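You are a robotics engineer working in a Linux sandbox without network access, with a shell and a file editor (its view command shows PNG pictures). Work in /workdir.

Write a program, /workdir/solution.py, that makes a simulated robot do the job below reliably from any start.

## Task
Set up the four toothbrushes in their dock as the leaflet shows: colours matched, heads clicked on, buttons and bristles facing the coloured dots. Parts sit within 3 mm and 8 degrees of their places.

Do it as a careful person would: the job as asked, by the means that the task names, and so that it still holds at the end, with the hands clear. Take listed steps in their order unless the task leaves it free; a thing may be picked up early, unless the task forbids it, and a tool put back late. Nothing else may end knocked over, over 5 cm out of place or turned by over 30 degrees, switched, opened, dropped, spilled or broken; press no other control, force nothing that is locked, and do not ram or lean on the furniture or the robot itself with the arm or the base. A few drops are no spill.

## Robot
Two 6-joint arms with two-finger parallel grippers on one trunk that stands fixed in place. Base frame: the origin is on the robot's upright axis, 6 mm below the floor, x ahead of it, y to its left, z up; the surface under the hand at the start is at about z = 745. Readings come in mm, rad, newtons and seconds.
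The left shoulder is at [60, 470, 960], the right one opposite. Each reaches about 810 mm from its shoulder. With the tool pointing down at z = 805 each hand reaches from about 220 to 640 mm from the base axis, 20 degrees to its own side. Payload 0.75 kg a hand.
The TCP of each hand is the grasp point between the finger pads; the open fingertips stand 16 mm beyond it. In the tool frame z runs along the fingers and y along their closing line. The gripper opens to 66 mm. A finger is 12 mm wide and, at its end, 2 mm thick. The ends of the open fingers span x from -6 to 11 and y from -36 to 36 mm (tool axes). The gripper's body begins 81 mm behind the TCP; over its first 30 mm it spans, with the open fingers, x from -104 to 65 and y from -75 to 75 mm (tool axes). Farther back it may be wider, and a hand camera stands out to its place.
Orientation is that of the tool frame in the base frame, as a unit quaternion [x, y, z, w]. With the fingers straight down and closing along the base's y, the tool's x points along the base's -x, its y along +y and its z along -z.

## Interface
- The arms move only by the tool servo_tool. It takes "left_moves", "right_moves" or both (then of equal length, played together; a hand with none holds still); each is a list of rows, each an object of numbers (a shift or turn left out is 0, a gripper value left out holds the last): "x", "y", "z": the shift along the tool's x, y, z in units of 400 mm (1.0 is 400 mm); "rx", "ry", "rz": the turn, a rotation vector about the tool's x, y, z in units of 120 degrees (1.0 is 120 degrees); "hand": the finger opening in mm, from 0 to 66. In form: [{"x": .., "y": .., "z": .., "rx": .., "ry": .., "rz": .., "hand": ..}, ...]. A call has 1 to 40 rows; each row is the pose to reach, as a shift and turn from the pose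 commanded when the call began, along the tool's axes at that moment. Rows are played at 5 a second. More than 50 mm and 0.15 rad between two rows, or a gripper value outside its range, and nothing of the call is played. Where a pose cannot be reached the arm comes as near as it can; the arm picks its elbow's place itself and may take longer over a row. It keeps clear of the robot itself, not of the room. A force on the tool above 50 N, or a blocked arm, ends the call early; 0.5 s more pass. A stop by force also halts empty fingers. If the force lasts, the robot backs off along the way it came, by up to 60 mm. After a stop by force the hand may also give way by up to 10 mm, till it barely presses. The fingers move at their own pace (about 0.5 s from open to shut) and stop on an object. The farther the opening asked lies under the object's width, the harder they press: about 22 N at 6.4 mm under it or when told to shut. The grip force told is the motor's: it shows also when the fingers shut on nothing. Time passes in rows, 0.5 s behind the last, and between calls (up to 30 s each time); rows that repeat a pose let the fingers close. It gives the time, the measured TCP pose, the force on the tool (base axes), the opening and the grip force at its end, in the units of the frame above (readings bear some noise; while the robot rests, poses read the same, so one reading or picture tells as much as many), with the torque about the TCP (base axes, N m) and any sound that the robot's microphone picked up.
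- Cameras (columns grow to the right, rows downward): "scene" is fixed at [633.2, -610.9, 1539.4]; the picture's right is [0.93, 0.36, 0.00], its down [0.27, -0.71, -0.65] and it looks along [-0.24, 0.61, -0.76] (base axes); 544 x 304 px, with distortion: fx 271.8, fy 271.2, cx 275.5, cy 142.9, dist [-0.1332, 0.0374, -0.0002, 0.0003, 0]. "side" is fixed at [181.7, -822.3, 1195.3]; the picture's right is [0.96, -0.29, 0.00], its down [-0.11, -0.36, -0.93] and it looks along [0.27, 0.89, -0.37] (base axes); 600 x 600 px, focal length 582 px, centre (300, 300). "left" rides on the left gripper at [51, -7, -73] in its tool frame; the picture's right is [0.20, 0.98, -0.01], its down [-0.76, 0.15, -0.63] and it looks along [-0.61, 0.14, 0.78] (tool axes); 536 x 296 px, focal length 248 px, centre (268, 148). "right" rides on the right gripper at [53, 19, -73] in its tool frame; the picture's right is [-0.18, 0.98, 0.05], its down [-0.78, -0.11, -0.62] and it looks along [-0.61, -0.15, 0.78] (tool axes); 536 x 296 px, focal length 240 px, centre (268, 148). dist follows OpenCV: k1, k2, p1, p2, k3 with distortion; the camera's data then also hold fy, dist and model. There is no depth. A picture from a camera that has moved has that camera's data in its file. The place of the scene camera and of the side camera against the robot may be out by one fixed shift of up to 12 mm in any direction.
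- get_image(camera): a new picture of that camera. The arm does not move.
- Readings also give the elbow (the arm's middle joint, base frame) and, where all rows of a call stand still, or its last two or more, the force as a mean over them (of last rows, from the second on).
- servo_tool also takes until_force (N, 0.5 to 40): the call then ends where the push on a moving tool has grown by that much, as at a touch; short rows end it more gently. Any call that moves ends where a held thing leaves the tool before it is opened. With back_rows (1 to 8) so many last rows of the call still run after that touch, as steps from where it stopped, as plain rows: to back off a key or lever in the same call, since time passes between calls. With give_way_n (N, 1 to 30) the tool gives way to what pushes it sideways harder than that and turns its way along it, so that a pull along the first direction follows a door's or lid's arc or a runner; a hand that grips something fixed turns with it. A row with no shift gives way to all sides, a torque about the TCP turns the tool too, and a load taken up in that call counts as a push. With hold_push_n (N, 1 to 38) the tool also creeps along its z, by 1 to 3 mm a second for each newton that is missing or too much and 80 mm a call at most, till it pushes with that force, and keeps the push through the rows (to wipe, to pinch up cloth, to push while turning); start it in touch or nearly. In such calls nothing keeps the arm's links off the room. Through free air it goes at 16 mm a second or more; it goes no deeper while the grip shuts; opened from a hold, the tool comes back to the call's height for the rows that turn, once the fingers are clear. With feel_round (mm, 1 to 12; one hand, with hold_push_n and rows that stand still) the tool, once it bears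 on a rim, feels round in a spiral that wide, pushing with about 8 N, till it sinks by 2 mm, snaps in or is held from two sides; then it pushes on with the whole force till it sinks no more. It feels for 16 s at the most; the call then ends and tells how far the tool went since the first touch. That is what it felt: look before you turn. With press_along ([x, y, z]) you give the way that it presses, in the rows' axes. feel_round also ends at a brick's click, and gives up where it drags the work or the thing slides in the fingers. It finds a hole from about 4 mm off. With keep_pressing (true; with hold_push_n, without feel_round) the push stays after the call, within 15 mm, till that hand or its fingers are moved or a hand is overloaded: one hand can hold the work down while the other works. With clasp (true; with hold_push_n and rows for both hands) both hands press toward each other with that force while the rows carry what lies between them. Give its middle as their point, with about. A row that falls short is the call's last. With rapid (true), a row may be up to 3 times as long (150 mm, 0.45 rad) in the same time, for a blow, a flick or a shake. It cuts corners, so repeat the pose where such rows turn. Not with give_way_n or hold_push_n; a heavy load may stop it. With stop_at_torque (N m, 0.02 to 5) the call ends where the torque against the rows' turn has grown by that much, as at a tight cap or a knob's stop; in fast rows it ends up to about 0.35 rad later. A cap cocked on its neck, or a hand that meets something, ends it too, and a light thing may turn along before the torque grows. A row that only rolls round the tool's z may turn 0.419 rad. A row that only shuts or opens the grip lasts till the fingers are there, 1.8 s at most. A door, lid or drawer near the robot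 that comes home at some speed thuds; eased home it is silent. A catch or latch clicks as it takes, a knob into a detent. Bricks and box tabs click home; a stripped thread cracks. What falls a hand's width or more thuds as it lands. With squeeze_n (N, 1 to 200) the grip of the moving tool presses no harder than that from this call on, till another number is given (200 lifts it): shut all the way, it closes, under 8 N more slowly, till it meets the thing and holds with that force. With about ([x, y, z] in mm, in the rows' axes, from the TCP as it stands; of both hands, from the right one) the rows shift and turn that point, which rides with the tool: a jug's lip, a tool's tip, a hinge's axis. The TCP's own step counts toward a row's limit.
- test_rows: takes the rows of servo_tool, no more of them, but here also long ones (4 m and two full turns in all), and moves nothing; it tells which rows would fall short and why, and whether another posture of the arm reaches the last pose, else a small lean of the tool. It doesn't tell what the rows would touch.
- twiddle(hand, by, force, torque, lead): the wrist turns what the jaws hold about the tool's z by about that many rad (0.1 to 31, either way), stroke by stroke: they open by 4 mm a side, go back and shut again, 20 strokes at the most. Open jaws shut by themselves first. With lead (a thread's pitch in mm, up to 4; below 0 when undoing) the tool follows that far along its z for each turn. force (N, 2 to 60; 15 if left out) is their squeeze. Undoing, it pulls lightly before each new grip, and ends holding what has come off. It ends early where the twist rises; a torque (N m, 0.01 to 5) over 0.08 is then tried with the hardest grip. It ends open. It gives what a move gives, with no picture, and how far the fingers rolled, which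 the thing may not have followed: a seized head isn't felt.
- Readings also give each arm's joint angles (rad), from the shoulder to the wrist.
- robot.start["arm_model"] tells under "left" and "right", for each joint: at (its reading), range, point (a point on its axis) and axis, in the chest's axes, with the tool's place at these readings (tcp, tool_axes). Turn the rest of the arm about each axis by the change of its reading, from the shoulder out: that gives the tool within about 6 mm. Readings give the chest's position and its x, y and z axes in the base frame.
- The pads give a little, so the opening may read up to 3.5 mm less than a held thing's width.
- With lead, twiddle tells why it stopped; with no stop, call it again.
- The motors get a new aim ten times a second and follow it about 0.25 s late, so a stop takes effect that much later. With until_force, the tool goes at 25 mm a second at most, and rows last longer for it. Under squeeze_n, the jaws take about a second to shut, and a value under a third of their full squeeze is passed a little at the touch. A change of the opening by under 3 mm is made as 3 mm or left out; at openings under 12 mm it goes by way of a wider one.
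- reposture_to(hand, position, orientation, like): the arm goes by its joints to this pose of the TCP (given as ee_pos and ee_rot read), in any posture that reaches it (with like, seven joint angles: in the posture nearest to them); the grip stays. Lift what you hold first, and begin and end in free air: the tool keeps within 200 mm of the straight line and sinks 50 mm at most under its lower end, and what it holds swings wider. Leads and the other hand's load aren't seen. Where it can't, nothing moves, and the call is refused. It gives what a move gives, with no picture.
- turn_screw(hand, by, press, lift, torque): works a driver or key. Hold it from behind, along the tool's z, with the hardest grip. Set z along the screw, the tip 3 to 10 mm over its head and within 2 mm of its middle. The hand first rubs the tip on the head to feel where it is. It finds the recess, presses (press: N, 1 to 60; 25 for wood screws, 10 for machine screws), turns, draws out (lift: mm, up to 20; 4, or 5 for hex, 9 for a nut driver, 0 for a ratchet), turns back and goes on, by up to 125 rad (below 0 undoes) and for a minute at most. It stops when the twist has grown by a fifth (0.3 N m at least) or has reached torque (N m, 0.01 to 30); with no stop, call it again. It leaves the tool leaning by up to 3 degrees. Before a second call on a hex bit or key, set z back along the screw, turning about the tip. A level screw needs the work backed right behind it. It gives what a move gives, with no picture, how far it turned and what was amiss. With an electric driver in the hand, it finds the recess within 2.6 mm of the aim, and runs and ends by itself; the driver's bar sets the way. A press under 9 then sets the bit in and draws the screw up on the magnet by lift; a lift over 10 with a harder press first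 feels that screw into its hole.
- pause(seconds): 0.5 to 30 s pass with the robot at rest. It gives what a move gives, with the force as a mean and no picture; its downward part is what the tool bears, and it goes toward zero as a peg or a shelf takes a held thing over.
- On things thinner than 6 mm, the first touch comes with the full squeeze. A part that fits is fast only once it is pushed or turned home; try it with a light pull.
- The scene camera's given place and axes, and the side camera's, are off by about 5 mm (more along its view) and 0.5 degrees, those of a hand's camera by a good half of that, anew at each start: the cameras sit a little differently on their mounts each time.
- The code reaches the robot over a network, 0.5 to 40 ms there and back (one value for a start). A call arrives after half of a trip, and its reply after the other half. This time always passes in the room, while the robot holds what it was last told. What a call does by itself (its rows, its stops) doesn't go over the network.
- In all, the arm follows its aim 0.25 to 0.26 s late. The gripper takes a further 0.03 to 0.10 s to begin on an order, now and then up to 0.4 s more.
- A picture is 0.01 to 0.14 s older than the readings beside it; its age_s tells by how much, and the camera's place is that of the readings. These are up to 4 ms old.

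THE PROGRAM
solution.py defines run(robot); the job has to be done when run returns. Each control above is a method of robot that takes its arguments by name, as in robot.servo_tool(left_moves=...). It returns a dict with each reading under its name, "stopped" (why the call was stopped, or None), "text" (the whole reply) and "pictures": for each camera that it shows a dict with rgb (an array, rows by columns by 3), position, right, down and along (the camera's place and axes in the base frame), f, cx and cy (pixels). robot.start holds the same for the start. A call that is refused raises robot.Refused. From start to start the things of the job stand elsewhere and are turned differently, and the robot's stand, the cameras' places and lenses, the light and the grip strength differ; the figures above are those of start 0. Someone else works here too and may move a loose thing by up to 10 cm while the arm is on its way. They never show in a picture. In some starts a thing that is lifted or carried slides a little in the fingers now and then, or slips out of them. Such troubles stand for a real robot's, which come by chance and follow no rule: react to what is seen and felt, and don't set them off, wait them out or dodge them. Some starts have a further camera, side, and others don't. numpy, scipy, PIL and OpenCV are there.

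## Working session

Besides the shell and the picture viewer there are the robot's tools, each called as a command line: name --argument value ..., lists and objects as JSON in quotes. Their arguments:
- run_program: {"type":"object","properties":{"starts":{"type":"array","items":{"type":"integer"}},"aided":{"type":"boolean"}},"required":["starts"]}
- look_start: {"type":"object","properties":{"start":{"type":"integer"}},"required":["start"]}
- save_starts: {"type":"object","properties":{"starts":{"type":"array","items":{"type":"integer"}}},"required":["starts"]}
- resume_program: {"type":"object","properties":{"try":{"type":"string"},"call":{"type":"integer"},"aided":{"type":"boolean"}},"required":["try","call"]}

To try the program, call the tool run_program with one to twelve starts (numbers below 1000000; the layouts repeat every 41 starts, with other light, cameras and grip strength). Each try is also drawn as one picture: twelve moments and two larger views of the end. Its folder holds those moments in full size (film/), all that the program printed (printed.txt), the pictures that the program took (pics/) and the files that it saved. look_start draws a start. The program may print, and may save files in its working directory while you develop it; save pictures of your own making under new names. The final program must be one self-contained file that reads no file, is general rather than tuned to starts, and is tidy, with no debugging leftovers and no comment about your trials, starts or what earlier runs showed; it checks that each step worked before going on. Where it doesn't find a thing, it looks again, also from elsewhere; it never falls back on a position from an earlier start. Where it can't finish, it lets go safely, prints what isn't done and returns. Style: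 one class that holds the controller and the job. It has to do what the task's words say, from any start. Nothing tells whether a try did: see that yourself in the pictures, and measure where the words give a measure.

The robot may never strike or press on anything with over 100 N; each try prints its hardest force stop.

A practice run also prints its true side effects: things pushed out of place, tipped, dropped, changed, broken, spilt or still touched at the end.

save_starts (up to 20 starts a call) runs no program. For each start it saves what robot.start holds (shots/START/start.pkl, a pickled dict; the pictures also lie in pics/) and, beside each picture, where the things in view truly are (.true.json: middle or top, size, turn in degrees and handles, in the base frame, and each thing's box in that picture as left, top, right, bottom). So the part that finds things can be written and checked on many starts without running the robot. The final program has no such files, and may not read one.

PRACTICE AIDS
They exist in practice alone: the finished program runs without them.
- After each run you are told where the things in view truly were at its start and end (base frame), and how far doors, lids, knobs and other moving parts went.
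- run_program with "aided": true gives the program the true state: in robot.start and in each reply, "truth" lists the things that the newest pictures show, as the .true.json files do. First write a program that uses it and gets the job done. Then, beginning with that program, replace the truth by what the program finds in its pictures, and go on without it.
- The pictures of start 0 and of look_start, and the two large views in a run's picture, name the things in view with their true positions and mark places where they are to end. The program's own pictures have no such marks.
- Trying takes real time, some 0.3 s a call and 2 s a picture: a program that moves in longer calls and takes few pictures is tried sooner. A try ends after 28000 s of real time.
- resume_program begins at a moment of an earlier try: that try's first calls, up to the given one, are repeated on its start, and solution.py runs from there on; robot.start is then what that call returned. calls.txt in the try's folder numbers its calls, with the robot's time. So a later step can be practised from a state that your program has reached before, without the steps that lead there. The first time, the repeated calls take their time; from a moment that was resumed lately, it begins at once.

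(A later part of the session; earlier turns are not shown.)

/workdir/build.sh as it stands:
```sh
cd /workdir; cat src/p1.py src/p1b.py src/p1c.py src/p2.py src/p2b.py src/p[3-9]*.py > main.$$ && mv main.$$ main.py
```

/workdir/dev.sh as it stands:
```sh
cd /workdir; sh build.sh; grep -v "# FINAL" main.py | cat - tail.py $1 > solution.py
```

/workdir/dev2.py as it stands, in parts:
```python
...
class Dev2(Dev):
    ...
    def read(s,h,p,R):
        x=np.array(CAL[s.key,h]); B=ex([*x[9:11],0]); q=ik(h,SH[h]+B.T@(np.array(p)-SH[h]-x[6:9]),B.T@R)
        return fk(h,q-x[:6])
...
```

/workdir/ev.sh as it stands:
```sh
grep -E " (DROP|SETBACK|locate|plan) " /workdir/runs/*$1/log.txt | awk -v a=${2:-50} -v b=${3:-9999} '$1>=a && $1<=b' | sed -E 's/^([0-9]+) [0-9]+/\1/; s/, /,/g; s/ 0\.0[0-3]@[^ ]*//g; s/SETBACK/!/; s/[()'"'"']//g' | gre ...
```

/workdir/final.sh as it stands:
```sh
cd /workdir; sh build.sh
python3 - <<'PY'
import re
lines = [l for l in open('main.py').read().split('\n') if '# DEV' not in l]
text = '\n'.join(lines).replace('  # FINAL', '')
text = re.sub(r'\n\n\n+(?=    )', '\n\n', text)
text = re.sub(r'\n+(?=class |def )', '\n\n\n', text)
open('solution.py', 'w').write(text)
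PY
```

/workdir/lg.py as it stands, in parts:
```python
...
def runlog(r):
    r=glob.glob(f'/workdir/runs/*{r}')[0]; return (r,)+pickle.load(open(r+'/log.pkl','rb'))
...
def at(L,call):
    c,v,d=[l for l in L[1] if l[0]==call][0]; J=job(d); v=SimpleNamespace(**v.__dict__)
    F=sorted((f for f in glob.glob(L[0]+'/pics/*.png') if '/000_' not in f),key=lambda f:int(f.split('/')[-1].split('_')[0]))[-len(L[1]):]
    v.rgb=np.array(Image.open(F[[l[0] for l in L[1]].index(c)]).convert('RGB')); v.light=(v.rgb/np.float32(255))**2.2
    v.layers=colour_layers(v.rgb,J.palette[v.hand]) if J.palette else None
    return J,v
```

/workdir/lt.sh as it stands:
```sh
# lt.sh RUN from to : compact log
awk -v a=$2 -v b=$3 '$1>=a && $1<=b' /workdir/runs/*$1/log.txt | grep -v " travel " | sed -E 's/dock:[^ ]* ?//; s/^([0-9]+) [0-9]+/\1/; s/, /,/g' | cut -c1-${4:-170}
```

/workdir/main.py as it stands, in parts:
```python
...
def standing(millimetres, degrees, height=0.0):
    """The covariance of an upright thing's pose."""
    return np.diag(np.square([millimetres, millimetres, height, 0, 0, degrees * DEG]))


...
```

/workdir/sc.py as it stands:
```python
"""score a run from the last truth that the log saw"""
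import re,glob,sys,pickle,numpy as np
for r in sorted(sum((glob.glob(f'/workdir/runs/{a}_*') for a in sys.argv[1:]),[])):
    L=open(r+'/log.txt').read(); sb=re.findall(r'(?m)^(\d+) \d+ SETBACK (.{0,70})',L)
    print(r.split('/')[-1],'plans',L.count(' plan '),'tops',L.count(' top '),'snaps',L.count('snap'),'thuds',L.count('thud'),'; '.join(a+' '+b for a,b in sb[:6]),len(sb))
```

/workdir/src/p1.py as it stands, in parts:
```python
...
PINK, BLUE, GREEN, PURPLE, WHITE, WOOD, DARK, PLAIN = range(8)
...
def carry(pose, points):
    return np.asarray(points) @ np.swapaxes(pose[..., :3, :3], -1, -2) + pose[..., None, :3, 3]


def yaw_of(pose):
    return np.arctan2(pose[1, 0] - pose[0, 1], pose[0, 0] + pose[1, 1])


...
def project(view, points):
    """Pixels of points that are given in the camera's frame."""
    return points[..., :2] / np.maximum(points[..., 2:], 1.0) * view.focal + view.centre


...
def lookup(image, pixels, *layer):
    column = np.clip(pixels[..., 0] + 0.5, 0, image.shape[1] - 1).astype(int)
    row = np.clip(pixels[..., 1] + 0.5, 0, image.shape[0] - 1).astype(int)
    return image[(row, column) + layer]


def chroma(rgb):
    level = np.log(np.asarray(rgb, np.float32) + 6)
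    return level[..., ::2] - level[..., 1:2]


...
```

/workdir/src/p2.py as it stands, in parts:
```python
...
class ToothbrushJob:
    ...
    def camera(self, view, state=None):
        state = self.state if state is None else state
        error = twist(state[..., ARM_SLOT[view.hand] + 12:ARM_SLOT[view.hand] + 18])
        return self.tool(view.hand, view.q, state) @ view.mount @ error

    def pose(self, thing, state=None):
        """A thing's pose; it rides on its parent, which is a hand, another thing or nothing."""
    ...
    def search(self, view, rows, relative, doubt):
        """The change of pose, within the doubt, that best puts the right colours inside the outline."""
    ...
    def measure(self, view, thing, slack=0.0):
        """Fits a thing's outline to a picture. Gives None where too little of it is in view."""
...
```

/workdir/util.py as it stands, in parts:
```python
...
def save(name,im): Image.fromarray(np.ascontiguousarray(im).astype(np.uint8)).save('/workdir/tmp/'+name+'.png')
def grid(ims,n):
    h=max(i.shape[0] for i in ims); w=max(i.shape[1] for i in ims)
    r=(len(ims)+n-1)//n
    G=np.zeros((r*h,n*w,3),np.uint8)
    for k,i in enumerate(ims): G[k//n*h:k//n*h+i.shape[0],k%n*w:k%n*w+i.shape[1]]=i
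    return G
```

View /workdir/runs/027_start2744/film.png

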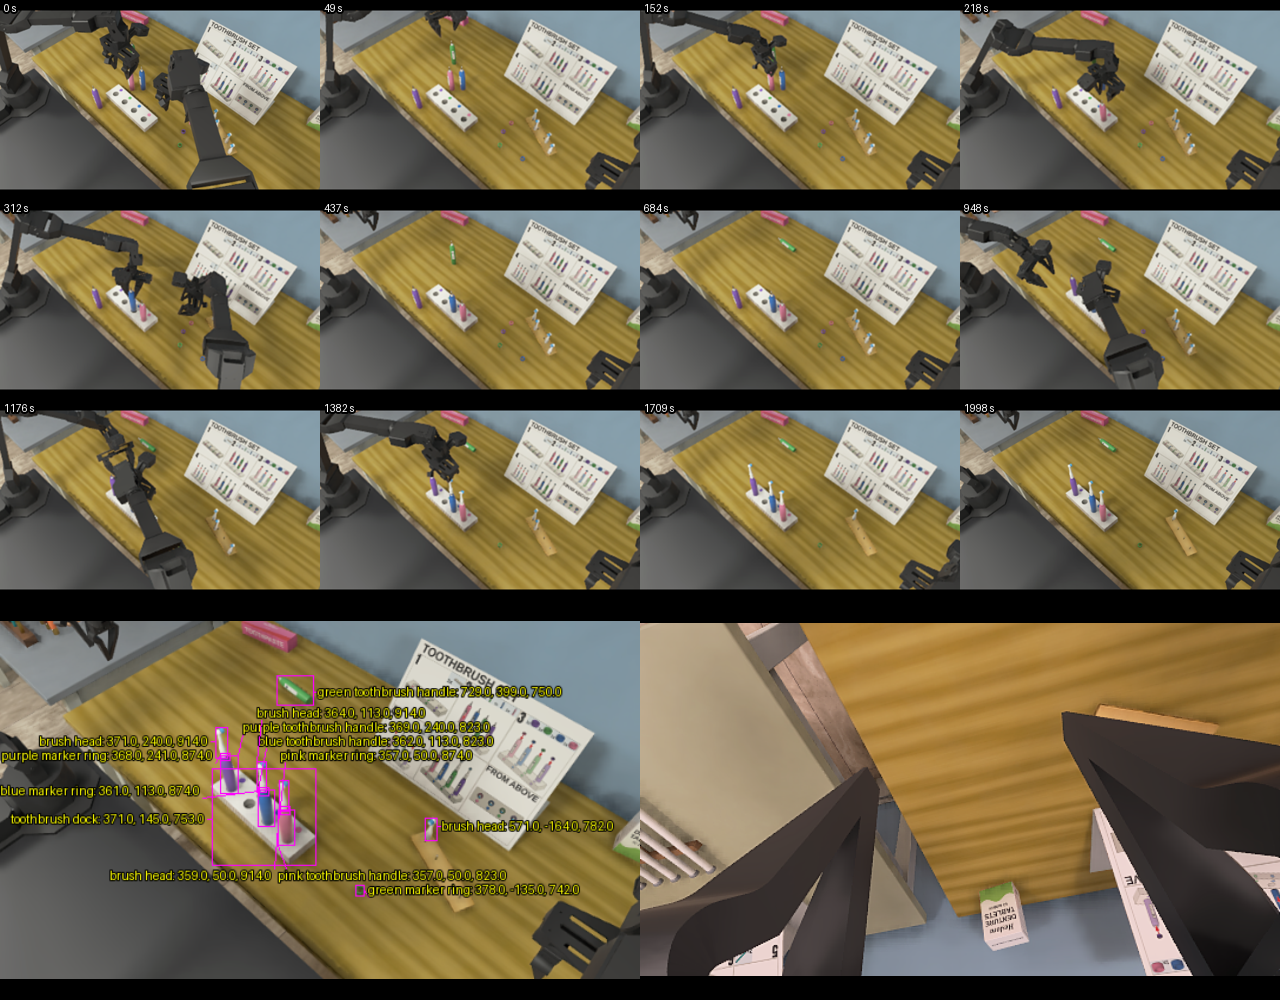

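```bash
cd /workdir; head -5 runs/027_start2744/calls.txt | cut -c1-250; ls runs/027_start2744/pics | head -5;  ls runs/027_start2744/film; grep -n -i "thud\|stopped" runs/027_start{2744,2879,6513,7934}/calls.txt | cut -c1-250 | head
```

```text
1 0.8 s reposture_to
2 1.5 s reposture_to
3 7.4 s servo_tool
4 11.7 s servo_tool
5 11.7 s get_image
000_left.json
000_left.png
000_right.json
000_right.png
000_scene.json
00_0s.png
01_49s.png
02_152s.png
03_218s.png
04_312s.png
05_437s.png
06_684s.png
07_948s.png
08_1176s.png
09_1382s.png
10_1709s.png
11_1998s.png
```

```bash
cd /workdir && awk '$2>=325 && $2<=640' runs/027_start2744/calls.txt | awk '{printf "%s:%d%s ", $1, $2, ($4=="get_image"?"P":($4=="servo_tool"?"":"R"))}'; echo; ls runs/027_start2744/pics | grep png | tr '\n' ' ' | cut -c1-2500; cat runs/027_start2744/pics/$(ls runs/027_start2744/pics | grep json | sed -n 40p)
```

```text
124:325 125:325P 126:325P 127:330 128:335 129:339 130:340 131:340P 132:343 133:351 134:359 135:359P 136:362 137:362P 138:364 139:365 140:367 141:368 142:370 143:370P 144:372 145:373 146:375 147:376 148:379 149:381 150:389 151:390 152:390P 153:393 154:393P 155:398 156:398P 157:402 158:402P 159:408 160:408P 161:411 162:411P 163:415 164:415P 165:421 166:421P 167:426 168:426P 169:430 170:430P 171:437 172:442 173:442P 174:445 175:445P 176:449 177:449P 178:453 179:453P 180:460 181:460P 182:464 183:464P 184:470 185:470P 186:474 187:474P 188:477 189:477P 190:492 191:499 192:499P 193:502 194:508 195:515 196:517 197:517P 198:520 199:528 200:528P 201:533 202:533P 203:535 204:541 205:546 206:546P 207:553 208:553P 209:557 210:563 211:563P 212:563R 213:564R 214:566 215:573 216:575 217:575P 218:578 219:578P 220:582 221:582P 222:589 223:589P 224:594 225:594P 226:600 227:600P 228:604 229:604P 230:609 231:609P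 232:613 233:613P 234:617 235:617P 236:623 237:628 238:628P 239:633 240:633P 241:637 242:637P 
000_left.png 000_right.png 000_scene.png 000_side.png 006_left.png 009_left.png 011_left.png 014_left.png 017_left.png 019_left.png 022_left.png 024_left.png 027_left.png 029_left.png 033_right.png 036_right.png 038_right.png 041_right.png 044_right.png 046_right.png 049_right.png 051_right.png 054_right.png 056_right.png 061_left.png 064_left.png 071_left.png 079_left.png 080_right.png 087_left.png 088_right.png 097_left.png 098_right.png 104_left.png 110_left.png 112_left.png 119_left.png 124_left.png 125_right.png 136_left.png 137_right.png 141_left.png 142_right.png 151_left.png 152_right.png 158_left.png 163_left.png 165_left.png 172_left.png 182_left.png 184_left.png 186_left.png 188_left.png 190_left.png 193_left.png 195_left.png 197_left.png 199_left.png 201_left.png 205_right.png 207_right.png 209_right.png 211_right.png 214_right.png 216_right.png 218_right.png 220_right.png 222_right.png 226_left.png 231_left.png 235_left.png 237_left.png 241_left.png 244_left.png 247_left.png 253_left.png 255_left.png 258_left.png 260_left.png 262_left.png 264_left.png 266_left.png 268_left.png 271_left.png 273_left.png 276_right.png 278_right.png 280_right.png 282_right.png 285_right.png 287_right.png 289_right.png 291_right.png 293_right.png 295_right.png 299_left.png 301_left.png 303_left.png 305_left.png 307_left.png 309_left.png 312_left.png 314_left.png 316_left.png 319_right.png 321_right.png 323_right.png 326_right.png 328_right.png 330_right.png 332_right.png 334_right.png 336_right.png 338_right.png 343_left.png 345_left.png 352_left.png 357_left.png 358_right.png 361_left.png 362_right.png 372_left.png 373_right.png 377_left.png 383_right.png 385_right.png 393_right.png 397_right.png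 398_left.png 401_right.png 402_left.png 417_right.png 418_left.png 422_right.png 424_right.png 432_right.png 440_right.png 441_left.png 445_right.png 446_left.png 459_right.png 460_left.png 468_left.png 470_left.png 476_left.png 481_left.png 482_right.png 485_left.png 486_right.png 496_left.png 497_right.png 502_right.png 504_right.png 511_right.png 518_right.png 519_left.png 522_right.png 523_left.png 541_right.png 542_left.png 549_left.png 551_left.png 573_left.png 576_right.png 578_right.png 587_right.png 589_right.png 591_right.png 596_right.png 601_left.png 603_left.png 612_left.png 618_left.png 619_right.png 621_left.png 622_right.png 635_left.png 636_right.png 641_left.png 643_left.png 662_left.png 667_right.png 669_right.png 679_right.png 683_right.png 686_right.
{"position": [420.0, 153.4, 944.9], "right": [0.628, -0.7766, -0.0517], "down": [-0.3507, -0.3416, 0.8719], "along": [-0.6947, -0.5294, -0.487], "f": 238.0, "cx": 268.0, "cy": 148.0, "age_s": 0.111}
```

```bash
cd /workdir && cat > mt.py <<'EOF'
import sys, glob, cv2, numpy as np
run = sys.argv[1]; ims = []
for n in sys.argv[2:]:
    f = glob.glob(f'runs/{run}/pics/{int(n):03d}_*.png')[0]
    im = cv2.resize(cv2.imread(f), (402, 222), interpolation=cv2.INTER_AREA); cv2.putText(im, f.split('/')[-1][:-4], (4, 16), 0, .55, (0, 255, 255), 2); ims.append(im)
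while len(ims) % 3: ims.append(0 * ims[0])
cv2.imwrite('tmp/m.png', np.vstack([np.hstack(ims[i:i + 3]) for i in range(0, len(ims), 3)]))
EOF
python3 mt.py 027_start2744 163 165 172 190 195 226 231 235 237 241 244 247 253 255 262
```

```text
(no output)
```

View /workdir/tmp/m.png

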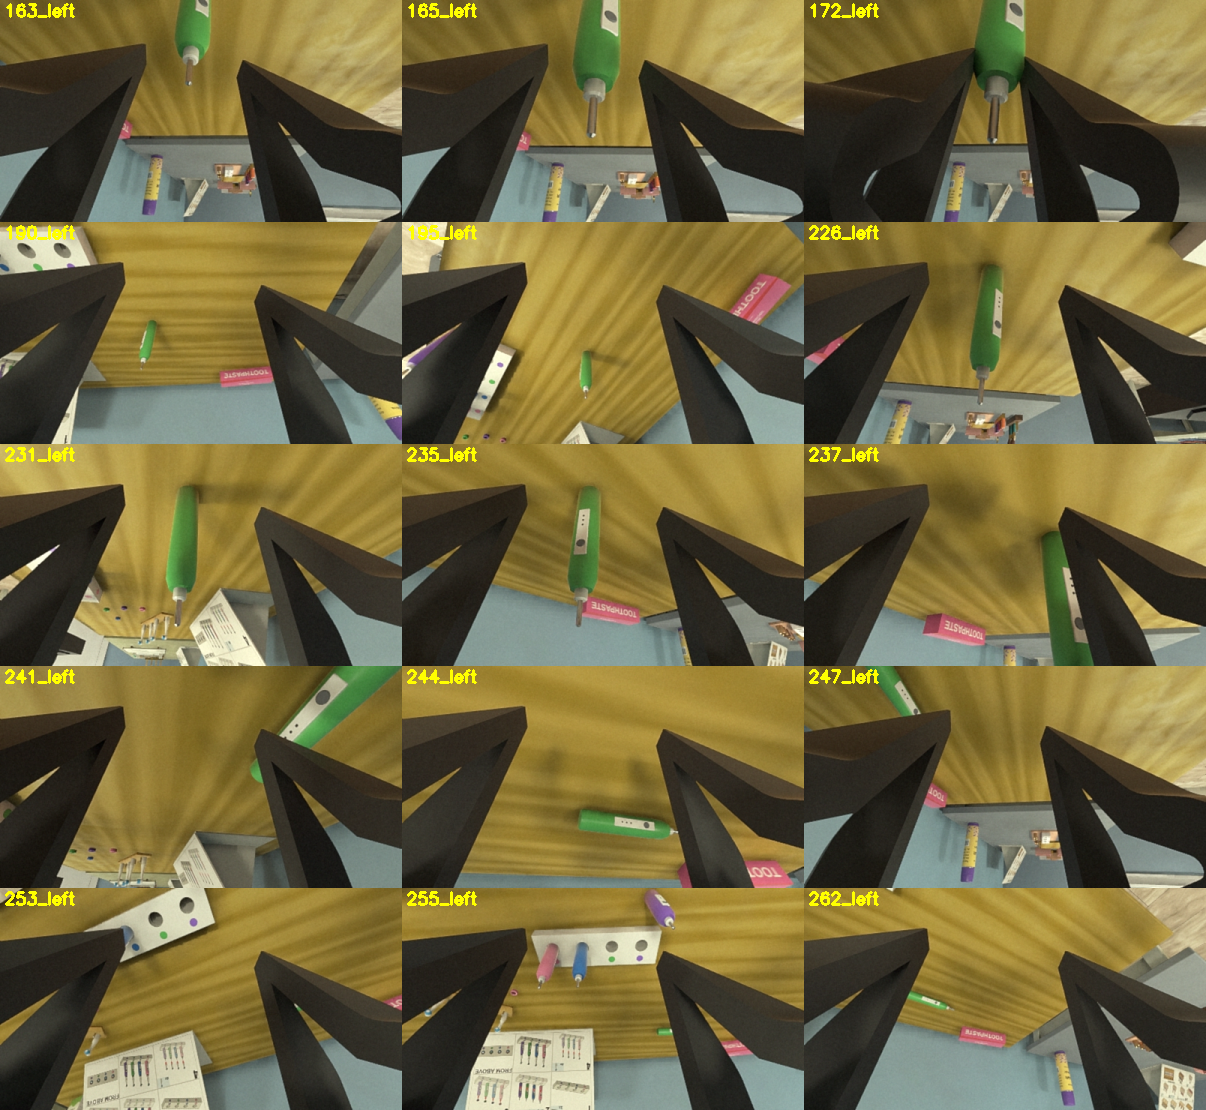

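```bash
cd /workdir && cp solution.py tmp/final_027.py && sh dev.sh && python3 -c "import solution"
```

```text
(no output)
```

run_program --starts '[2744,6513,2879]' --aided true

```text
start 2744: the program ran to its end; ended at 2028 s after 873 calls; force stops 0; side effects: none; picture: runs/028_start2744/film.png
truly, at the start (base frame, mm): toothbrush dock middle [371.0, 145.0, 753.0], turned 87.0 degrees; pink toothbrush handle middle [454.0, 224.0, 813.0], turned -103.0 degrees; pink marker ring middle [492.0, -104.0, 742.0], turned -148.0 degrees; blue toothbrush handle middle [491.0, 187.0, 813.0], turned -98.0 degrees; blue marker ring middle [393.0, -238.0, 742.0], turned -81.0 degrees; green toothbrush handle middle [584.0, 347.0, 813.0], turned -37.0 degrees; green marker ring middle [378.0, -135.0, 742.0], turned -111.0 degrees; purple toothbrush handle middle [282.0, 257.0, 813.0], turned -102.0 degrees; purple marker ring middle [437.0, -105.0, 742.0], turned 149.0 degrees; brush head middle [571.0, -164.0, 782.0], turned -104.0 degrees; brush head middle [533.0, -197.0, 782.0], turned -130.0 degrees; brush head middle [513.0, -266.0, 782.0], turned -111.0 degrees; brush head middle [482.0, -301.0, 782.0], turned -121.0 degrees; brush head holder middle [530.0, -231.0, 750.0], turned -116.0 degrees
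truly, at the end (base frame, mm): toothbrush dock middle [371.0, 145.0, 753.0], turned 87.0 degrees; pink toothbrush handle middle [359.0, 49.0, 823.0], turned 86.0 degrees; pink marker ring middle [358.0, 48.0, 874.0], turned -90.0 degrees; blue toothbrush handle middle [362.0, 113.0, 823.0], turned 87.0 degrees; blue marker ring middle [362.0, 113.0, 874.0], turned 70.0 degrees; green toothbrush handle middle [365.0, 177.0, 823.0], turned 87.0 degrees; green marker ring middle [365.0, 177.0, 874.0], turned -140.0 degrees; purple toothbrush handle middle [369.0, 241.0, 823.0], turned 85.0 degrees; purple marker ring middle [369.0, 241.0, 874.0], turned 9.0 degrees; brush head middle [371.0, 241.0, 914.0], turned 87.0 degrees; brush head middle [367.0, 177.0, 914.0], turned 89.0 degrees; brush head middle [361.0, 48.0, 914.0], turned 88.0 degrees; brush head middle [364.0, 112.0, 914.0], turned 88.0 degrees
All four toothbrushes are set up.
calls 873 pics 223 cpu 149

start 6513: the program ran to its end; ended at 2303 s after 1121 calls; force stops 0; side effects: none; picture: runs/028_start6513/film.png
truly, at the start (base frame, mm): toothbrush dock middle [503.0, 77.0, 751.0], turned 34.0 degrees; pink toothbrush handle middle [475.0, 252.0, 817.0], turned -52.0 degrees; pink marker ring middle [363.0, -60.0, 740.0], turned 143.0 degrees; blue toothbrush handle middle [580.0, 249.0, 817.0], turned -163.0 degrees; blue marker ring middle [571.0, -31.0, 740.0], turned 43.0 degrees; green toothbrush handle middle [545.0, 512.0, 817.0], turned -67.0 degrees; green marker ring middle [316.0, -105.0, 740.0], turned -15.0 degrees; purple toothbrush handle middle [308.0, 296.0, 817.0], turned -117.0 degrees; purple marker ring middle [603.0, -90.0, 740.0], turned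 75.0 degrees; brush head middle [462.0, -84.0, 783.0], turned -104.0 degrees; brush head middle [454.0, -122.0, 783.0], turned -80.0 degrees; brush head middle [458.0, -177.0, 783.0], turned -84.0 degrees; brush head middle [478.0, -244.0, 783.0], turned -71.0 degrees; brush head holder middle [473.0, -167.0, 747.0], turned -93.0 degrees
truly, at the end (base frame, mm): toothbrush dock middle [503.0, 77.0, 751.0], turned 34.0 degrees; pink toothbrush handle middle [412.0, 25.0, 828.0], turned 58.0 degrees; pink marker ring middle [412.0, 25.0, 884.0], turned -156.0 degrees; blue toothbrush handle middle [470.0, 64.0, 828.0], turned 34.0 degrees; blue marker ring middle [470.0, 63.0, 884.0], turned 40.0 degrees; green toothbrush handle middle [528.0, 103.0, 828.0], turned 32.0 degrees; green marker ring middle [528.0, 103.0, 884.0], turned -22.0 degrees; purple toothbrush handle middle [585.0, 144.0, 828.0], turned 33.0 degrees; purple marker ring middle [585.0, 143.0, 884.0], turned -84.0 degrees; brush head middle [413.0, 23.0, 928.0], turned 34.0 degrees; brush head middle [471.0, 62.0, 928.0], turned 34.0 degrees; brush head middle [530.0, 101.0, 928.0], turned 35.0 degrees; brush head middle [587.0, 142.0, 928.0], turned 35.0 degrees
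Not done: the handle of the pink toothbrush, the head of the pink toothbrush.
calls 1121 pics 236 cpu 160

start 2879: the program ran to its end; ended at 1491 s after 703 calls; force stops 0; side effects: none; picture: runs/028_start2879/film.png
truly, at the start (base frame, mm): toothbrush dock middle [532.0, -37.0, 752.0], turned 13.0 degrees; pink toothbrush handle middle [398.0, 148.0, 817.0], turned -24.0 degrees; pink marker ring middle [315.0, -201.0, 741.0], turned 115.0 degrees; blue toothbrush handle middle [468.0, 319.0, 817.0], turned -125.0 degrees; blue marker ring middle [432.0, -291.0, 741.0], turned -113.0 degrees; green toothbrush handle middle [324.0, 120.0, 817.0], turned -86.0 degrees; green marker ring middle [477.0, -403.0, 741.0], turned -82.0 degrees; purple toothbrush handle middle [601.0, 319.0, 817.0], turned -123.0 degrees; purple marker ring middle [386.0, -271.0, 741.0], turned -154.0 degrees; brush head middle [574.0, -194.0, 783.0], turned -108.0 degrees; brush head middle [552.0, -252.0, 783.0], turned -87.0 degrees; brush head middle [572.0, -286.0, 783.0], turned -97.0 degrees; brush head middle [546.0, -342.0, 783.0], turned -111.0 degrees; brush head holder middle [564.0, -256.0, 749.0], turned -97.0 degrees
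truly, at the end (base frame, mm): toothbrush dock middle [532.0, -37.0, 752.0], turned 13.0 degrees; pink toothbrush handle middle [431.0, -51.0, 828.0], turned 15.0 degrees; pink marker ring middle [431.0, -51.0, 882.0], turned 21.0 degrees; blue toothbrush handle middle [496.0, -36.0, 828.0], turned 14.0 degrees; blue marker ring middle [496.0, -36.0, 882.0], turned -148.0 degrees; green toothbrush handle middle [564.0, -21.0, 828.0], turned 12.0 degrees; green marker ring middle [564.0, -22.0, 882.0], turned -160.0 degrees; purple toothbrush handle middle [630.0, -5.0, 828.0], turned 14.0 degrees; purple marker ring middle [630.0, -5.0, 882.0], turned -15.0 degrees; brush head middle [497.0, -38.0, 925.0], turned 14.0 degrees; brush head middle [631.0, -7.0, 925.0], turned 13.0 degrees; brush head middle [565.0, -24.0, 925.0], turned 12.0 degrees; brush head middle [432.0, -53.0, 925.0], turned 14.0 degrees
All four toothbrushes are set up.
calls 703 pics 169 cpu 105
```

```bash
cd /workdir && python3 sc.py 028; grep "green handle" runs/028_start2744/log.txt | sed -E 's/dock:[^ ]* ?//; s/^([0-9]+) [0-9]+/\1/; s/, /,/g' | cut -c1-200 | head -40; echo; grep "pink handle" runs/028_start6513/log.txt | sed -E 's/dock:[^ ]* ?//; s/^([0-9]+) [0-9]+/\1/; s/, /,/g' | cut -c1-200 | head -50
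```

```text
028_start2744 plans 21 tops 0 snaps 4 thuds 0 194 the left arm was stopped (stopped in row 8 (left hand): the held thing; 385 the green ring isn't where it was 2
028_start2879 plans 18 tops 0 snaps 4 thuds 0  0
028_start6513 plans 24 tops 5 snaps 3 thuds 0 1024 the hands can't get the pink handle to its seat; 1068 the hands can't get the pink handle to its seat; 1112 the hands can't get the pink handle to its seat 3
44 locate green handle 0.24@584,346,0t0
133 plan green handle 1.06 [('L',20,0.0)]
137 looked l green handle 0.89/0.49/149 | green handle:[-1.0,-1.6,-0.1]y0t0/0
139 looked l green handle 0.83/0.33/190F | green handle:[-0.9,-1.5,-0.1]y1t0/0
145 gripped green handle 24.93 33.30
147 looked l green handle 0.74/0.11/159 | green handle:[-0.6,-1.0,-0.2]y0t1/1
150 looked lr green handle 0.73/0.10/161; green handle 0.87/0.59/217F | green handle:[-0.7,-1.4,0.1]y0t1/1
151 put green handle 1.02 [('L',20,0.0)]
157 looked lr green handle 0.83/0.21/162F; green handle 0.94/0.55/112 | green handle:[-0.2,-0.8,0.8]y-0t1/1
162 looked lr green handle 0.78/0.17/159F; green handle 0.93/0.55/111 | green handle:[0.5,-0.1,1.4]y-0t0/0
167 entry green handle [-0.4,0.6,22.7,-0.8,-0.2,0.0]
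172 release green handle [-0.4,-0.9,0.8,-0.3,-0.1,0.1]
176 looked lr green handle 0.81/0.19/163; green handle 0.93/0.59/181 | green handle:[-0.7,-0.1,0.9]y-0t0/0
180 looked l green handle 0.83/0.16/229F | green handle:[-0.9,-0.1,0.8]y-1t0/0
869 looked l green handle 0.92/0.10/146F; head 0.80/0.96/156 | green handle:[-0.1,-0.1,1.7]y1t0/0 green ring:[-0.5,-0.1,0.2]t0/0 head:[-0.1,-0.0,0.4]y1t0/0

44 locate pink handle 0.31@474,249,0t0
184 plan pink handle 1.01 [('L',10,0.0)]
188 looked l pink handle 0.84/0.65/219; green handle!! 0.54/0.00/52 | pink handle:[-1.5,-2.8,1.2]y-0t0/0
190 looked l pink handle 0.81/0.58/216; green handle!! 0.53/-0.08/30 | pink handle:[-1.5,-2.8,1.2]y-0t0/0
194 gripped pink handle 25.05 33.10
196 looked l pink handle 0.79/0.37/175 | pink handle:[-0.8,-2.6,1.8]y-1t0/0
200 looked lr pink handle 0.80/0.45/176; pink handle 0.91/0.90/223F | pink handle:[-0.9,-2.7,1.8]y-0t0/0
202 put pink handle 1.01 [('L',10,0.0)]
207 looked lr pink handle 0.94/0.39/175; pink handle 0.80/0.92/133F | pink handle:[-0.2,-1.8,2.4]y-0t0/0
213 looked lr pink handle 0.96/0.35/176; pink handle 0.86/0.79/133F | pink handle:[-0.8,-2.5,1.8]y-1t0/1
216 entry pink handle [0.4,-0.4,24.2,0.1,-0.0,-0.0]
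220 release pink handle [-0.7,0.6,0.7,-0.1,0.2,0.1]
224 looked lr pink handle 0.86/0.65/184; pink handle 0.81/0.92/182F | pink handle:[-0.6,-2.2,2.1]y-1t0/0
1024 slack pink handle right 0.72 0.87 [-0.0,-1.5,0.1,-0.5,0.2,24.3]
1024 looked r pink handle 0.83/0.78/118F; head 0.85/0.96/151 | pink handle:[-0.1,-1.4,2.5]y-2t0/0 pink ring:[-0.9,-1.1,0.6]t0/0 head:[-0.3,-1.8,0.8]y2t0/0
1024 SETBACK the hands can't get the pink handle to its seat
1068 weigh pink handle 0.24
1068 SETBACK the hands can't get the pink handle to its seat
1112 weigh pink handle 0.26
1112 SETBACK the hands can't get the pink handle to its seat
```

```bash
cd /workdir && cat f3.py lg.py; cat util.py | head -40
```

```text
from lg import *
L=runlog(sys.argv[1]); ims=[]
for c in map(int,sys.argv[3:]):
    J,v=at(L,c); t=(J.held('left') or J.held('right')) if sys.argv[2]=='held' else [t for t in J.things if t.name==sys.argv[2]][0] if not sys.argv[2].isdigit() else J.things[int(sys.argv[2])]
    s=J.measure(v,t); im=np.zeros((296,296,3),np.uint8)
    if s:
        e=inv(s.relative)[:3,3]-(0,0,85); print(c,s.good,s.gone,s.front_seen,round(s.fit,2),round(s.contrast,2),len(s.rows),s.change*[1,1,1,57,57,57],'frontal',round(-e[1]/norm(e),2),round(norm(e))); o=overlay(v,s,size=294); im[:o.shape[0],:o.shape[1]]=o
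    ims.append(np.hstack([v.rgb[::-1,::-1],im]))
save('a',grid(ims,1))
from off import *
def runlog(r):
    r=glob.glob(f'/workdir/runs/*{r}')[0]; return (r,)+pickle.load(open(r+'/log.pkl','rb'))
def job(d):
    import copy; J=ToothbrushJob.__new__(ToothbrushJob); J.__dict__.update(copy.deepcopy(d)); return J
def at(L,call):
    c,v,d=[l for l in L[1] if l[0]==call][0]; J=job(d); v=SimpleNamespace(**v.__dict__)
    F=sorted((f for f in glob.glob(L[0]+'/pics/*.png') if '/000_' not in f),key=lambda f:int(f.split('/')[-1].split('_')[0]))[-len(L[1]):]
    v.rgb=np.array(Image.open(F[[l[0] for l in L[1]].index(c)]).convert('RGB')); v.light=(v.rgb/np.float32(255))**2.2
    v.layers=colour_layers(v.rgb,J.palette[v.hand]) if J.palette else None
    return J,v
import pickle, json, glob, numpy as np, cv2
from PIL import Image
def load(s): return pickle.load(open(f'/workdir/shots/{s}/start.pkl','rb'))
def truth(s):
    out=[]
    for f in glob.glob(f'/workdir/shots/{s}/pics/*.true.json'):
        for t in json.load(open(f))['things']:
            if not any(o['name']==t['name'] and o['centre']==t['centre'] for o in out): out.append(t)
    return out
def up(im,k,interp=cv2.INTER_CUBIC): return cv2.resize(im,None,fx=k,fy=k,interpolation=interp)
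def save(name,im): Image.fromarray(np.ascontiguousarray(im).astype(np.uint8)).save('/workdir/tmp/'+name+'.png')
def grid(ims,n):
    h=max(i.shape[0] for i in ims); w=max(i.shape[1] for i in ims)
    r=(len(ims)+n-1)//n
    G=np.zeros((r*h,n*w,3),np.uint8)
    for k,i in enumerate(ims): G[k//n*h:k//n*h+i.shape[0],k%n*w:k%n*w+i.shape[1]]=i
    return G
```

```bash
cd /workdir && grep -E " (plan|top|SETBACK|slack|spin|reply|release|gripped) " runs/028_start6513/log.txt | awk '$1>=224 && $1<=1030' | sed -E 's/^([0-9]+) [0-9]+/\1/; s/, /,/g' | cut -c1-140
```

```text
224 plan purple ring 2.27 [('R',30,0.1),('L',20,0.1)]
239 gripped purple ring 17.20 32.40
249 release purple ring 
252 plan purple ring 1.08 [('L',20,0.1)]
266 gripped purple ring 17.19 33.20
284 release purple ring [-0.0,-0.1,2.0,-0.0,0.0,150.1]
288 plan green ring 1.08 [('L',20,0.0)]
300 gripped green ring 16.91 33.30
319 release green ring [-0.5,0.6,0.4,0.2,0.1,-0.1]
323 plan blue ring 1.67 [('R',30,0.3)]
339 gripped blue ring 16.92 33.40
361 release blue ring [-0.1,-0.4,0.7,-0.0,0.0,0.0]
365 plan pink ring 1.03 [('R',20,0.0)]
378 gripped pink ring 17.20 33.30
398 release pink ring [-0.3,0.1,0.5,-0.2,0.1,-0.0]
402 plan head 2.21 [('R',0,0.0),('L',38,0.1)]
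411 gripped head 13.52 32.90
422 release head 
425 spin 1 [58.0,75.0,76.0,78.0,75.0,61.0,52.0]
425 plan head 1.19 [('L',38,0.1)]
440 gripped head 13.24 32.90
463 release head [-1.3,-0.7,6.8,-0.1,0.2,-0.2]
467 spin 2 [134.0,179.0,182.0,183.0,181.0,178.0,178.0]
467 plan head 1.10 [('L',30,0.1)]
472 spin 4 [273.0,352.0,354.0,354.0,352.0,349.0,285.0]
478 gripped head 13.52 32.90
488 reply heard: snap
492 release head [0.1,0.1,-0.7,0.0,0.0,0.1]
495 plan head 2.32 [('R',20,0.0),('L',20,0.0)]
508 gripped head 13.24 33.00
518 release head 
521 spin 1 [56.0,82.0,84.0,86.0,85.0,81.0,62.0]
521 plan head 1.03 [('L',20,0.0)]
532 gripped head 13.24 33.30
556 release head [-0.3,0.8,7.9,0.2,0.1,-0.0]
560 spin 2 [128.0,158.0,168.0,171.0,167.0,165.0,138.0]
560 plan head 1.03 [('L',20,0.0)]
565 spin 4 [275.0,339.0,342.0,346.0,342.0,284.0,295.0]
569 gripped head 13.24 33.10
579 reply heard: snap
583 release head [0.5,-0.5,-0.3,-0.1,-0.2,0.0]
586 plan head 2.56 [('R',66,0.4)]
598 gripped head 13.24 33.20
626 release head [-0.8,-1.1,5.7,-0.2,0.2,-0.3]
630 spin 2 [154.0,156.0,158.0,161.0,162.0,160.0,151.0]
630 plan head 1.03 [('L',20,0.0)]
637 spin 4 [336.0,339.0,340.0,342.0,341.0,336.0,261.0]
641 gripped head 13.24 32.90
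648 reply heard: snap
652 release head [0.2,0.3,-0.5,0.0,-0.1,0.1]
655 plan head 1.83 [('R',57,0.3)]
670 gripped head 13.52 32.50
697 release head [-0.5,-0.1,6.1,-0.0,0.0,0.1]
701 spin 2 [171.0,170.0,175.0,175.0,132.0,135.0,131.0]
701 plan head 1.03 [('L',20,0.0)]
708 spin 4 [265.0,337.0,337.0,342.0,339.0,337.0,281.0]
713 gripped head 13.52 32.80
731 reply stopped in row 3 (left hand): the arm was blocked; the commanded pose is now the measured one
733 release head [-0.6,1.2,-0.3,0.1,0.1,-0.3]
736 spin 1 [64.0,72.0,89.0,90.0,89.0,86.0,70.0]
736 top left ((78,0,(10.2,0,6)),0,0) 0.00
760 plan head 1.20 [('R',38,0.1)]
766 spin 3 [131.0,161.0,164.0,164.0,163.0,159.0,132.0]
771 gripped head 13.24 32.90
789 release head [0.3,-0.2,-0.9,-0.0,-0.2,0.1]
792 spin 1 [66.0,82.0,82.0,85.0,82.0,81.0,55.0]
792 top left ((78,0,(10.2,0,6)),0,0) 0.00
818 plan head 1.06 [('L',10,0.0)]
824 spin 3 [132.0,164.0,166.0,164.0,163.0,159.0,127.0]
828 gripped head 13.24 32.80
847 release head [-0.0,0.5,-2.1,-0.1,-0.1,-0.1]
850 spin 1 [68.0,66.0,88.0,90.0,88.0,86.0,67.0]
850 top left ((78,0,(10.2,0,6)),0,0) 0.00
875 plan head 1.11 [('L',30,0.1)]
881 spin 3 [132.0,149.0,176.0,179.0,176.0,173.0,151.0]
886 gripped head 13.52 33.30
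902 reply stopped in row 3 (left hand): the arm was blocked; the commanded pose is now the measured one
904 release head [-0.2,1.3,-1.0,0.4,-0.0,0.1]
907 spin 1 [67.0,75.0,89.0,91.0,89.0,87.0,76.0]
907 top left ((78,0,(10.2,0,6)),0,0) 0.00
931 plan head 1.19 [('L',38,0.1)]
936 spin 3 [141.0,175.0,177.0,181.0,179.0,174.0,127.0]
940 gripped head 13.05 33.40
958 release head [-0.1,-0.1,-0.7,0.0,-0.1,-0.0]
961 spin 1 [71.0,87.0,87.0,92.0,91.0,88.0,86.0]
961 top left ((78,0,(10.2,0,6)),0,0) 0.00
987 plan head 1.26 [('R',38,0.1)]
993 spin 3 [134.0,169.0,172.0,174.0,170.0,169.0,144.0]
1000 gripped head 13.52 32.40
1018 release head [-0.4,-0.2,-0.5,-0.5,-0.0,0.1]
1021 spin 1 [56.0,85.0,87.0,89.0,87.0,86.0,65.0]
1024 slack pink handle right 0.72 0.87 [-0.0,-1.5,0.1,-0.5,0.2,24.3]
1024 SETBACK the hands can't get the pink handle to its seat
```

```bash
cd /workdir && cat > i1.py <<'EOF'
from lg import *
L=runlog('028_start2744'); ims=[]
for c in (137,147):
    J,v=at(L,c); print(J.palette[v.hand].round(2).tolist())
    t=J.handles[2]; p=project(v,carry(inv(J.camera(v))@J.pose(t),[(0,0,z) for z in (60,80,100,110)]))
    print(lookup(v.rgb,p).tolist(), chroma(lookup(v.rgb,p)).round(2).tolist())
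    ims.append(np.hstack([v.rgb,np.dstack([v.layers[...,WOOD],v.layers[...,GREEN],v.layers[...,WHITE]])]))
save('a',grid(ims,1))
EOF
python3 i1.py
```

```text
[[0.47999998927116394, 0.10999999940395355], [-0.6299999952316284, 0.3100000023841858], [-0.6200000047683716, -0.7300000190734863], [0.3100000023841858, 0.5099999904632568], [0.009999999776482582, -0.14000000059604645], [0.17000000178813934, -0.800000011920929]]
[[103, 118, 71], [84, 147, 68], [82, 148, 68], [70, 137, 65]] [[-0.12999999523162842, -0.47999998927116394], [-0.5299999713897705, -0.7300000190734863], [-0.5600000023841858, -0.7300000190734863], [-0.6299999952316284, -0.699999988079071]]
[[0.47999998927116394, 0.10999999940395355], [-0.6299999952316284, 0.3100000023841858], [-0.6200000047683716, -0.7300000190734863], [0.3100000023841858, 0.5099999904632568], [0.009999999776482582, -0.14000000059604645], [0.17000000178813934, -0.800000011920929]]
[[67, 112, 49], [65, 111, 47], [61, 106, 49], [62, 104, 51]] [[-0.47999998927116394, -0.7599999904632568], [-0.5, -0.7900000214576721], [-0.5099999904632568, -0.7099999785423279], [-0.47999998927116394, -0.6600000262260437]]
```

View /workdir/tmp/a.png

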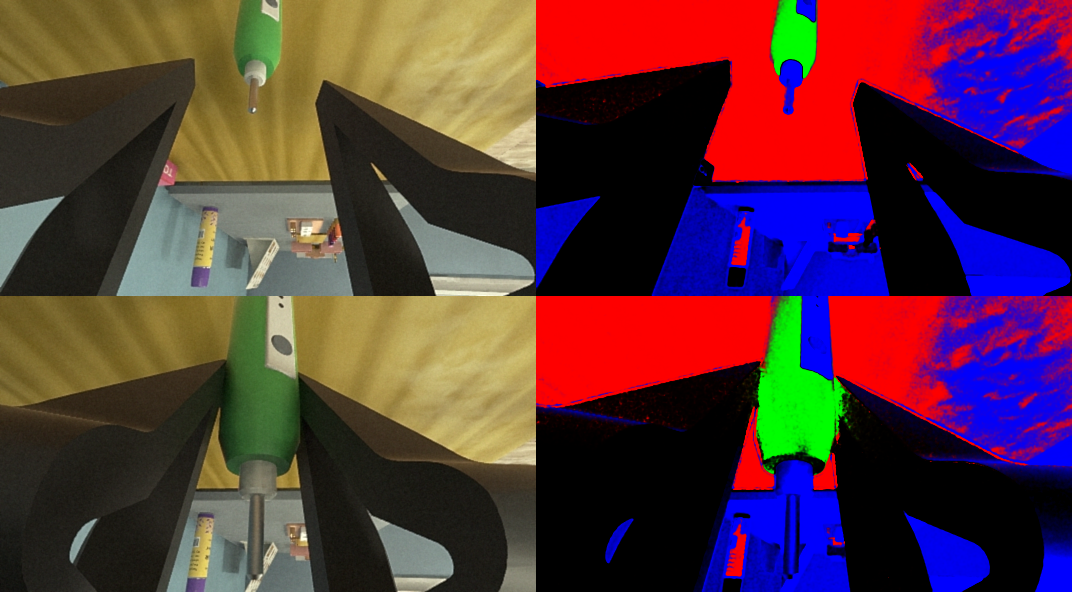

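```bash
cd /workdir && sh lt.sh 028_start6513 655 736 175
```

```text
655 looked l head 0.91/0.66/140 | head:[-0.8,-1.9,0.9]y-1t0/1
655 plan head 1.83 [('R',57,0.3)]
660 looked r head 0.80/0.91/144 | head:[-1.4,-2.3,0.6]y0t0/0
662 looked r head 0.88/0.96/143 | head:[-1.4,-2.3,0.6]y0t0/0
670 gripped head 13.52 32.50
672 looked r head 0.90/0.95/115 | head:[-2.2,-1.3,0.5]y-0t1/1
672 put head 1.06 [('R',56,0.1)]
680 looked rl head 0.72/-0.04/110; head 0.93/0.19/56 | head:[0.8,-2.0,0.7]y24t0/0
684 looked rl head 0.74/-0.14/109; head 0.76/0.59/94 | head:[-0.0,-1.4,1.4]y24t1/1
687 entry head [-0.3,-0.6,25.8,-0.7,0.0,-0.1]
688 lower [-1.2,-0.2,3.4] [-2.9,-3.2,1.0]
689 lower [-0.1,0.7,0.8] [-5.8,-5.5,0.1]
690 click 0.00 [-0.5,-0.5,14.6] [-0.1,-0.2,0.3] [2.1,2.2,1.1]
691 click 0.00 [-0.7,0.2,12.3] [0.2,0.1,-0.0] [-4.1,-3.3,3.1]
692 click 0.00 [-0.6,0.1,12.3] [0.2,0.0,-0.0] [-5.2,-4.8,2.4]
693 click 3.50 [1.3,0.3,11.9] [-0.0,-0.5,-0.0] [-6.1,-4.5,6.2]
694 click 7.00 [-0.0,-0.0,6.4] [-0.2,0.3,-0.1] [3.1,0.6,8.0]
695 ease [-0.2,0.2,6.0] [6.8,5.0,1.6]
696 ease [0.4,0.1,5.9] [-6.4,-5.1,2.2]
697 ease [-0.3,-0.3,6.1] [7.3,5.4,-0.4]
697 release head [-0.5,-0.1,6.1,-0.0,0.0,0.1]
701 spin 2 [171.0,170.0,175.0,175.0,132.0,135.0,131.0]
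701 looked rl head 0.87/0.94/135; head 0.89/0.84/131 | head:[-0.4,-2.2,1.1]y2t0/1
701 plan head 1.03 [('L',20,0.0)]
706 looked l head 0.82/0.69/142 | head:[-0.3,-2.2,1.1]y1t0/1
708 spin 4 [265.0,337.0,337.0,342.0,339.0,337.0,281.0]
708 looked l head 0.81/0.55/135 | head:[-0.4,-2.2,1.0]y1t0/1
713 gripped head 13.52 32.80
715 click 0.00 [0.1,0.3,6.2] [0.1,-0.1,-0.1] [-2.5,4.3,4.0]
716 click 3.50 [0.2,-0.9,6.2] [-0.3,-0.0,0.1] [-0.3,1.7,7.6]
717 click 7.00 [0.8,0.1,5.2] [0.1,-0.1,-0.2] [-3.7,3.8,11.7]
718 click 10.50 [0.7,-0.1,5.1] [-0.1,-0.0,0.1] [3.9,-4.3,14.5]
719 click 14.00 [0.6,0.2,4.5] [0.1,-0.1,-0.0] [2.9,-1.9,18.1]
720 click 17.50 [0.8,0.3,0.6] [0.4,0.1,0.0] [3.2,-3.1,17.9]
721 click 17.50 [0.2,0.7,-0.2] [0.4,0.2,-0.0] [5.9,-6.0,12.6]
722 click 21.00 [-0.1,0.9,-0.2] [-0.0,0.1,-0.0] [2.2,-2.2,16.7]
723 click 24.50 [-0.0,1.1,-0.3] [0.0,0.1,-0.0] [1.4,0.0,23.1]
724 click 28.00 [0.2,1.1,-0.4] [0.1,-0.1,0.1] [0.0,1.7,26.4]
725 click 31.50 [-0.1,0.9,-0.5] [-0.0,0.1,0.1] [-0.6,3.5,29.0]
726 click 35.00 [-0.3,1.3,-0.5] [0.1,0.1,0.2] [-1.1,2.6,33.9]
727 click 38.50 [-0.5,1.4,-0.5] [0.2,0.1,0.0] [-3.4,5.8,35.5]
728 click 42.00 [-0.7,1.4,-0.5] [0.2,0.1,-0.1] [-3.4,5.7,37.4]
729 click 45.50 [-0.7,1.4,-0.5] [0.2,0.1,-0.1] [-2.4,3.8,39.5]
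730 click 49.00 [-0.7,1.4,-0.5] [0.1,0.2,-0.0] [-1.4,3.5,40.2]
731 reply stopped in row 3 (left hand): the arm was blocked; the commanded pose is now the measured one
733 release head [-0.6,1.2,-0.3,0.1,0.1,-0.3]
736 spin 1 [64.0,72.0,89.0,90.0,89.0,86.0,70.0]
736 looked l head 0.90/0.65/125 | head:[-0.0,-3.0,0.5]y-1t0/0
736 top left ((78,0,(10.2,0,6)),0,0) 0.00
```

```bash
cd /workdir && cat > i2.py <<'EOF'
from lg import *
L=runlog(sys.argv[1]); k=int(sys.argv[2]); ims=[]
for c in [l[0] for l in L[1] if int(sys.argv[3])<=l[0]<=int(sys.argv[4])]:
    J,v=at(L,c); t=J.things[k]
    if t.rest is None: continue
    s=J.measure(v,t,standing(.3,20))
    if s:
        e=inv(s.relative)[:3,3]-(0,0,85)
        if -e[1]/norm(e)>.15: print(c,v.hand[0],s.good,s.front_seen,round(s.fit,2),len(s.rows),round(s.change[5]*57.3+yaw_of(inv(J.pose(J.dock))@J.pose(t))*57.3,1),'frontal',round(-e[1]/norm(e),2),round(norm(e)))
EOF
python3 i2.py 028_start6513 1 220 770
```

```text
224 r True True 0.84 182 -0.0 frontal 0.59 266
540 r True False 0.92 36 -16.0 frontal 0.79 168
543 r True False 0.88 33 12.1 frontal 0.71 168
560 r True False 0.91 33 -9.7 frontal 0.79 168
```

```bash
cd /workdir && cat > i3.py <<'EOF'
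import glob,re
for f in sorted(glob.glob('runs/02[4568]_*/log.txt')):
    L=open(f).read().split('\n'); spun=None
    for i,l in enumerate(L):
        m=re.search(r' head:\[[^\]]*\]y(-?\d+)t',l)
        if m and 'looked' in l and abs(int(m[1]))>8 and not spun: spun=(l.split()[0],m[1])
        if spun and ' release head [' in l:
            cl=[x for x in L[i-14:i] if ' click ' in x]
            print(f.split('/')[1],spun,l.split()[0],l.split()[-1],[ (re.findall(r'\[([^\]]*)\]',x)[0].split(',')[2],re.findall(r'\[([^\]]*)\]',x)[2].split(',')[2]) for x in cl][-4:]); spun=None
EOF
python3 i3.py; sh lt.sh 026_start2566 528 580 150 | grep -v ease
```

```text
024_start108 ('528', '-17') 548 [0.2,0.6,-0.4,0.1,-0.0,-0.0] [('4.9', ' 14.3'), ('4.7', ' 19.3'), ('4.2', ' 22.4'), ('-0.4', ' 20.9')]
024_start219 ('552', '-25') 557 [1.3,0.6,0.2,0.0,-0.1,0.2] []
024_start515 ('447', '19') 466 [-0.6,0.6,-0.0,-0.1,0.0,0.0] [('6.8', ' 3.1'), ('4.6', ' 8.7'), ('4.2', ' 12.4'), ('0.9', ' 13.8')]
024_start66 ('553', '-17') 575 [0.1,1.4,-0.0,-0.0,-0.1,-0.0] [('4.6', ' 19.3'), ('4.1', ' 22.7'), ('3.4', ' 23.7'), ('-1.0', ' 26.7')]
025_start108 ('460', '24') 476 [-0.1,-0.2,5.8,-0.1,0.2,-0.1] [('13.5', ' 2.0'), ('13.7', ' 2.4'), ('12.2', ' 6.6'), ('6.3', ' 10.8')]
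026_start2566 ('538', '30') 570 [-0.8,-0.1,-1.1,0.1,-0.1,0.1] [('2.8', ' 10.0'), ('2.7', ' 7.5'), ('-0.1', ' 9.8'), ('-1.2', ' 18.0')]
026_start5873 ('458', '-13') 493 [-0.7,-0.7,-1.9,-0.3,-0.0,-0.1] [('4.1', ' 17.1'), ('3.6', ' 17.8'), ('-1.2', ' 17.5'), ('-2.4', ' 20.1')]
028_start6513 ('680', '24') 697 [-0.5,-0.1,6.1,-0.0,0.0,0.1] [('12.3', ' 3.1'), ('12.3', ' 2.4'), ('11.9', ' 6.2'), ('6.4', ' 8.0')]
528 lower [0.3,-0.1,-0.8] [-2.3,-5.9,1.4]
529 click 0.00 [-0.0,0.8,11.2] [0.1,-0.1,0.2] [0.4,1.6,4.6]
530 click 0.00 [0.3,0.3,11.2] [0.1,-0.3,0.0] [-1.1,-3.7,2.4]
531 click 3.50 [-0.8,0.2,6.3] [-0.4,0.3,0.2] [-1.2,-4.2,4.8]
538 spin 2 [139.0,158.0,159.0,151.0,153.0,145.0,159.0]
538 looked rl head 0.82/0.43/135; head 0.84/0.41/118 | head:[0.9,4.4,-0.5]y30t0/1
538 plan head 1.00 [('L',10,0.0)]
544 looked l head 0.71/0.16/138 | head:[1.0,4.4,-0.5]y30t0/1
546 spin 4 [322.0,326.0,321.0,300.0,296.0,287.0,275.0]
546 looked l head 0.83/0.71/139 | head:[0.0,4.2,-0.4]y3t0/1
546 SETBACK the head is turned,and needs another grasp
549 plan head 1.00 [('L',10,0.0)]
551 looked l head 0.90/0.75/138 | head:[-0.0,4.2,-0.4]y2t0/1
553 spin 4 [273.0,343.0,344.0,345.0,343.0,285.0,277.0]
553 looked l head 0.84/0.66/140 | head:[-0.1,4.2,-0.4]y0t0/1
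560 gripped head 13.28 33.30
562 click 0.00 [1.0,-0.7,6.2] [-0.1,-0.1,-0.1] [5.6,-5.2,1.1]
563 click 3.50 [0.3,-0.4,5.0] [-0.3,-0.1,0.2] [0.5,-1.0,5.8]
564 click 7.00 [-0.4,0.1,2.8] [0.1,0.3,-0.1] [-3.3,3.6,10.0]
565 click 7.00 [-0.1,-0.3,2.7] [0.2,-0.0,-0.2] [-0.8,1.0,7.5]
566 reply heard: snap
566 click 10.50 [0.0,-0.2,-0.1] [0.0,-0.2,-0.0] [-0.9,-0.4,9.8]
567 click 10.50 [-0.2,-1.0,-1.2] [-0.4,-0.0,0.0] [2.0,-2.1,18.0]
573 looked l head 0.92/0.76/137 | head:[-0.1,4.9,-0.2]y-1t0/0
573 plan head 1.22 [('R',20,0.1)]
576 looked r head 0.93/0.96/159 | head:[2.5,6.6,0.6]y0t0/0
578 looked r head 0.84/0.95/162 | head:[2.5,6.6,0.6]y0t0/0
```

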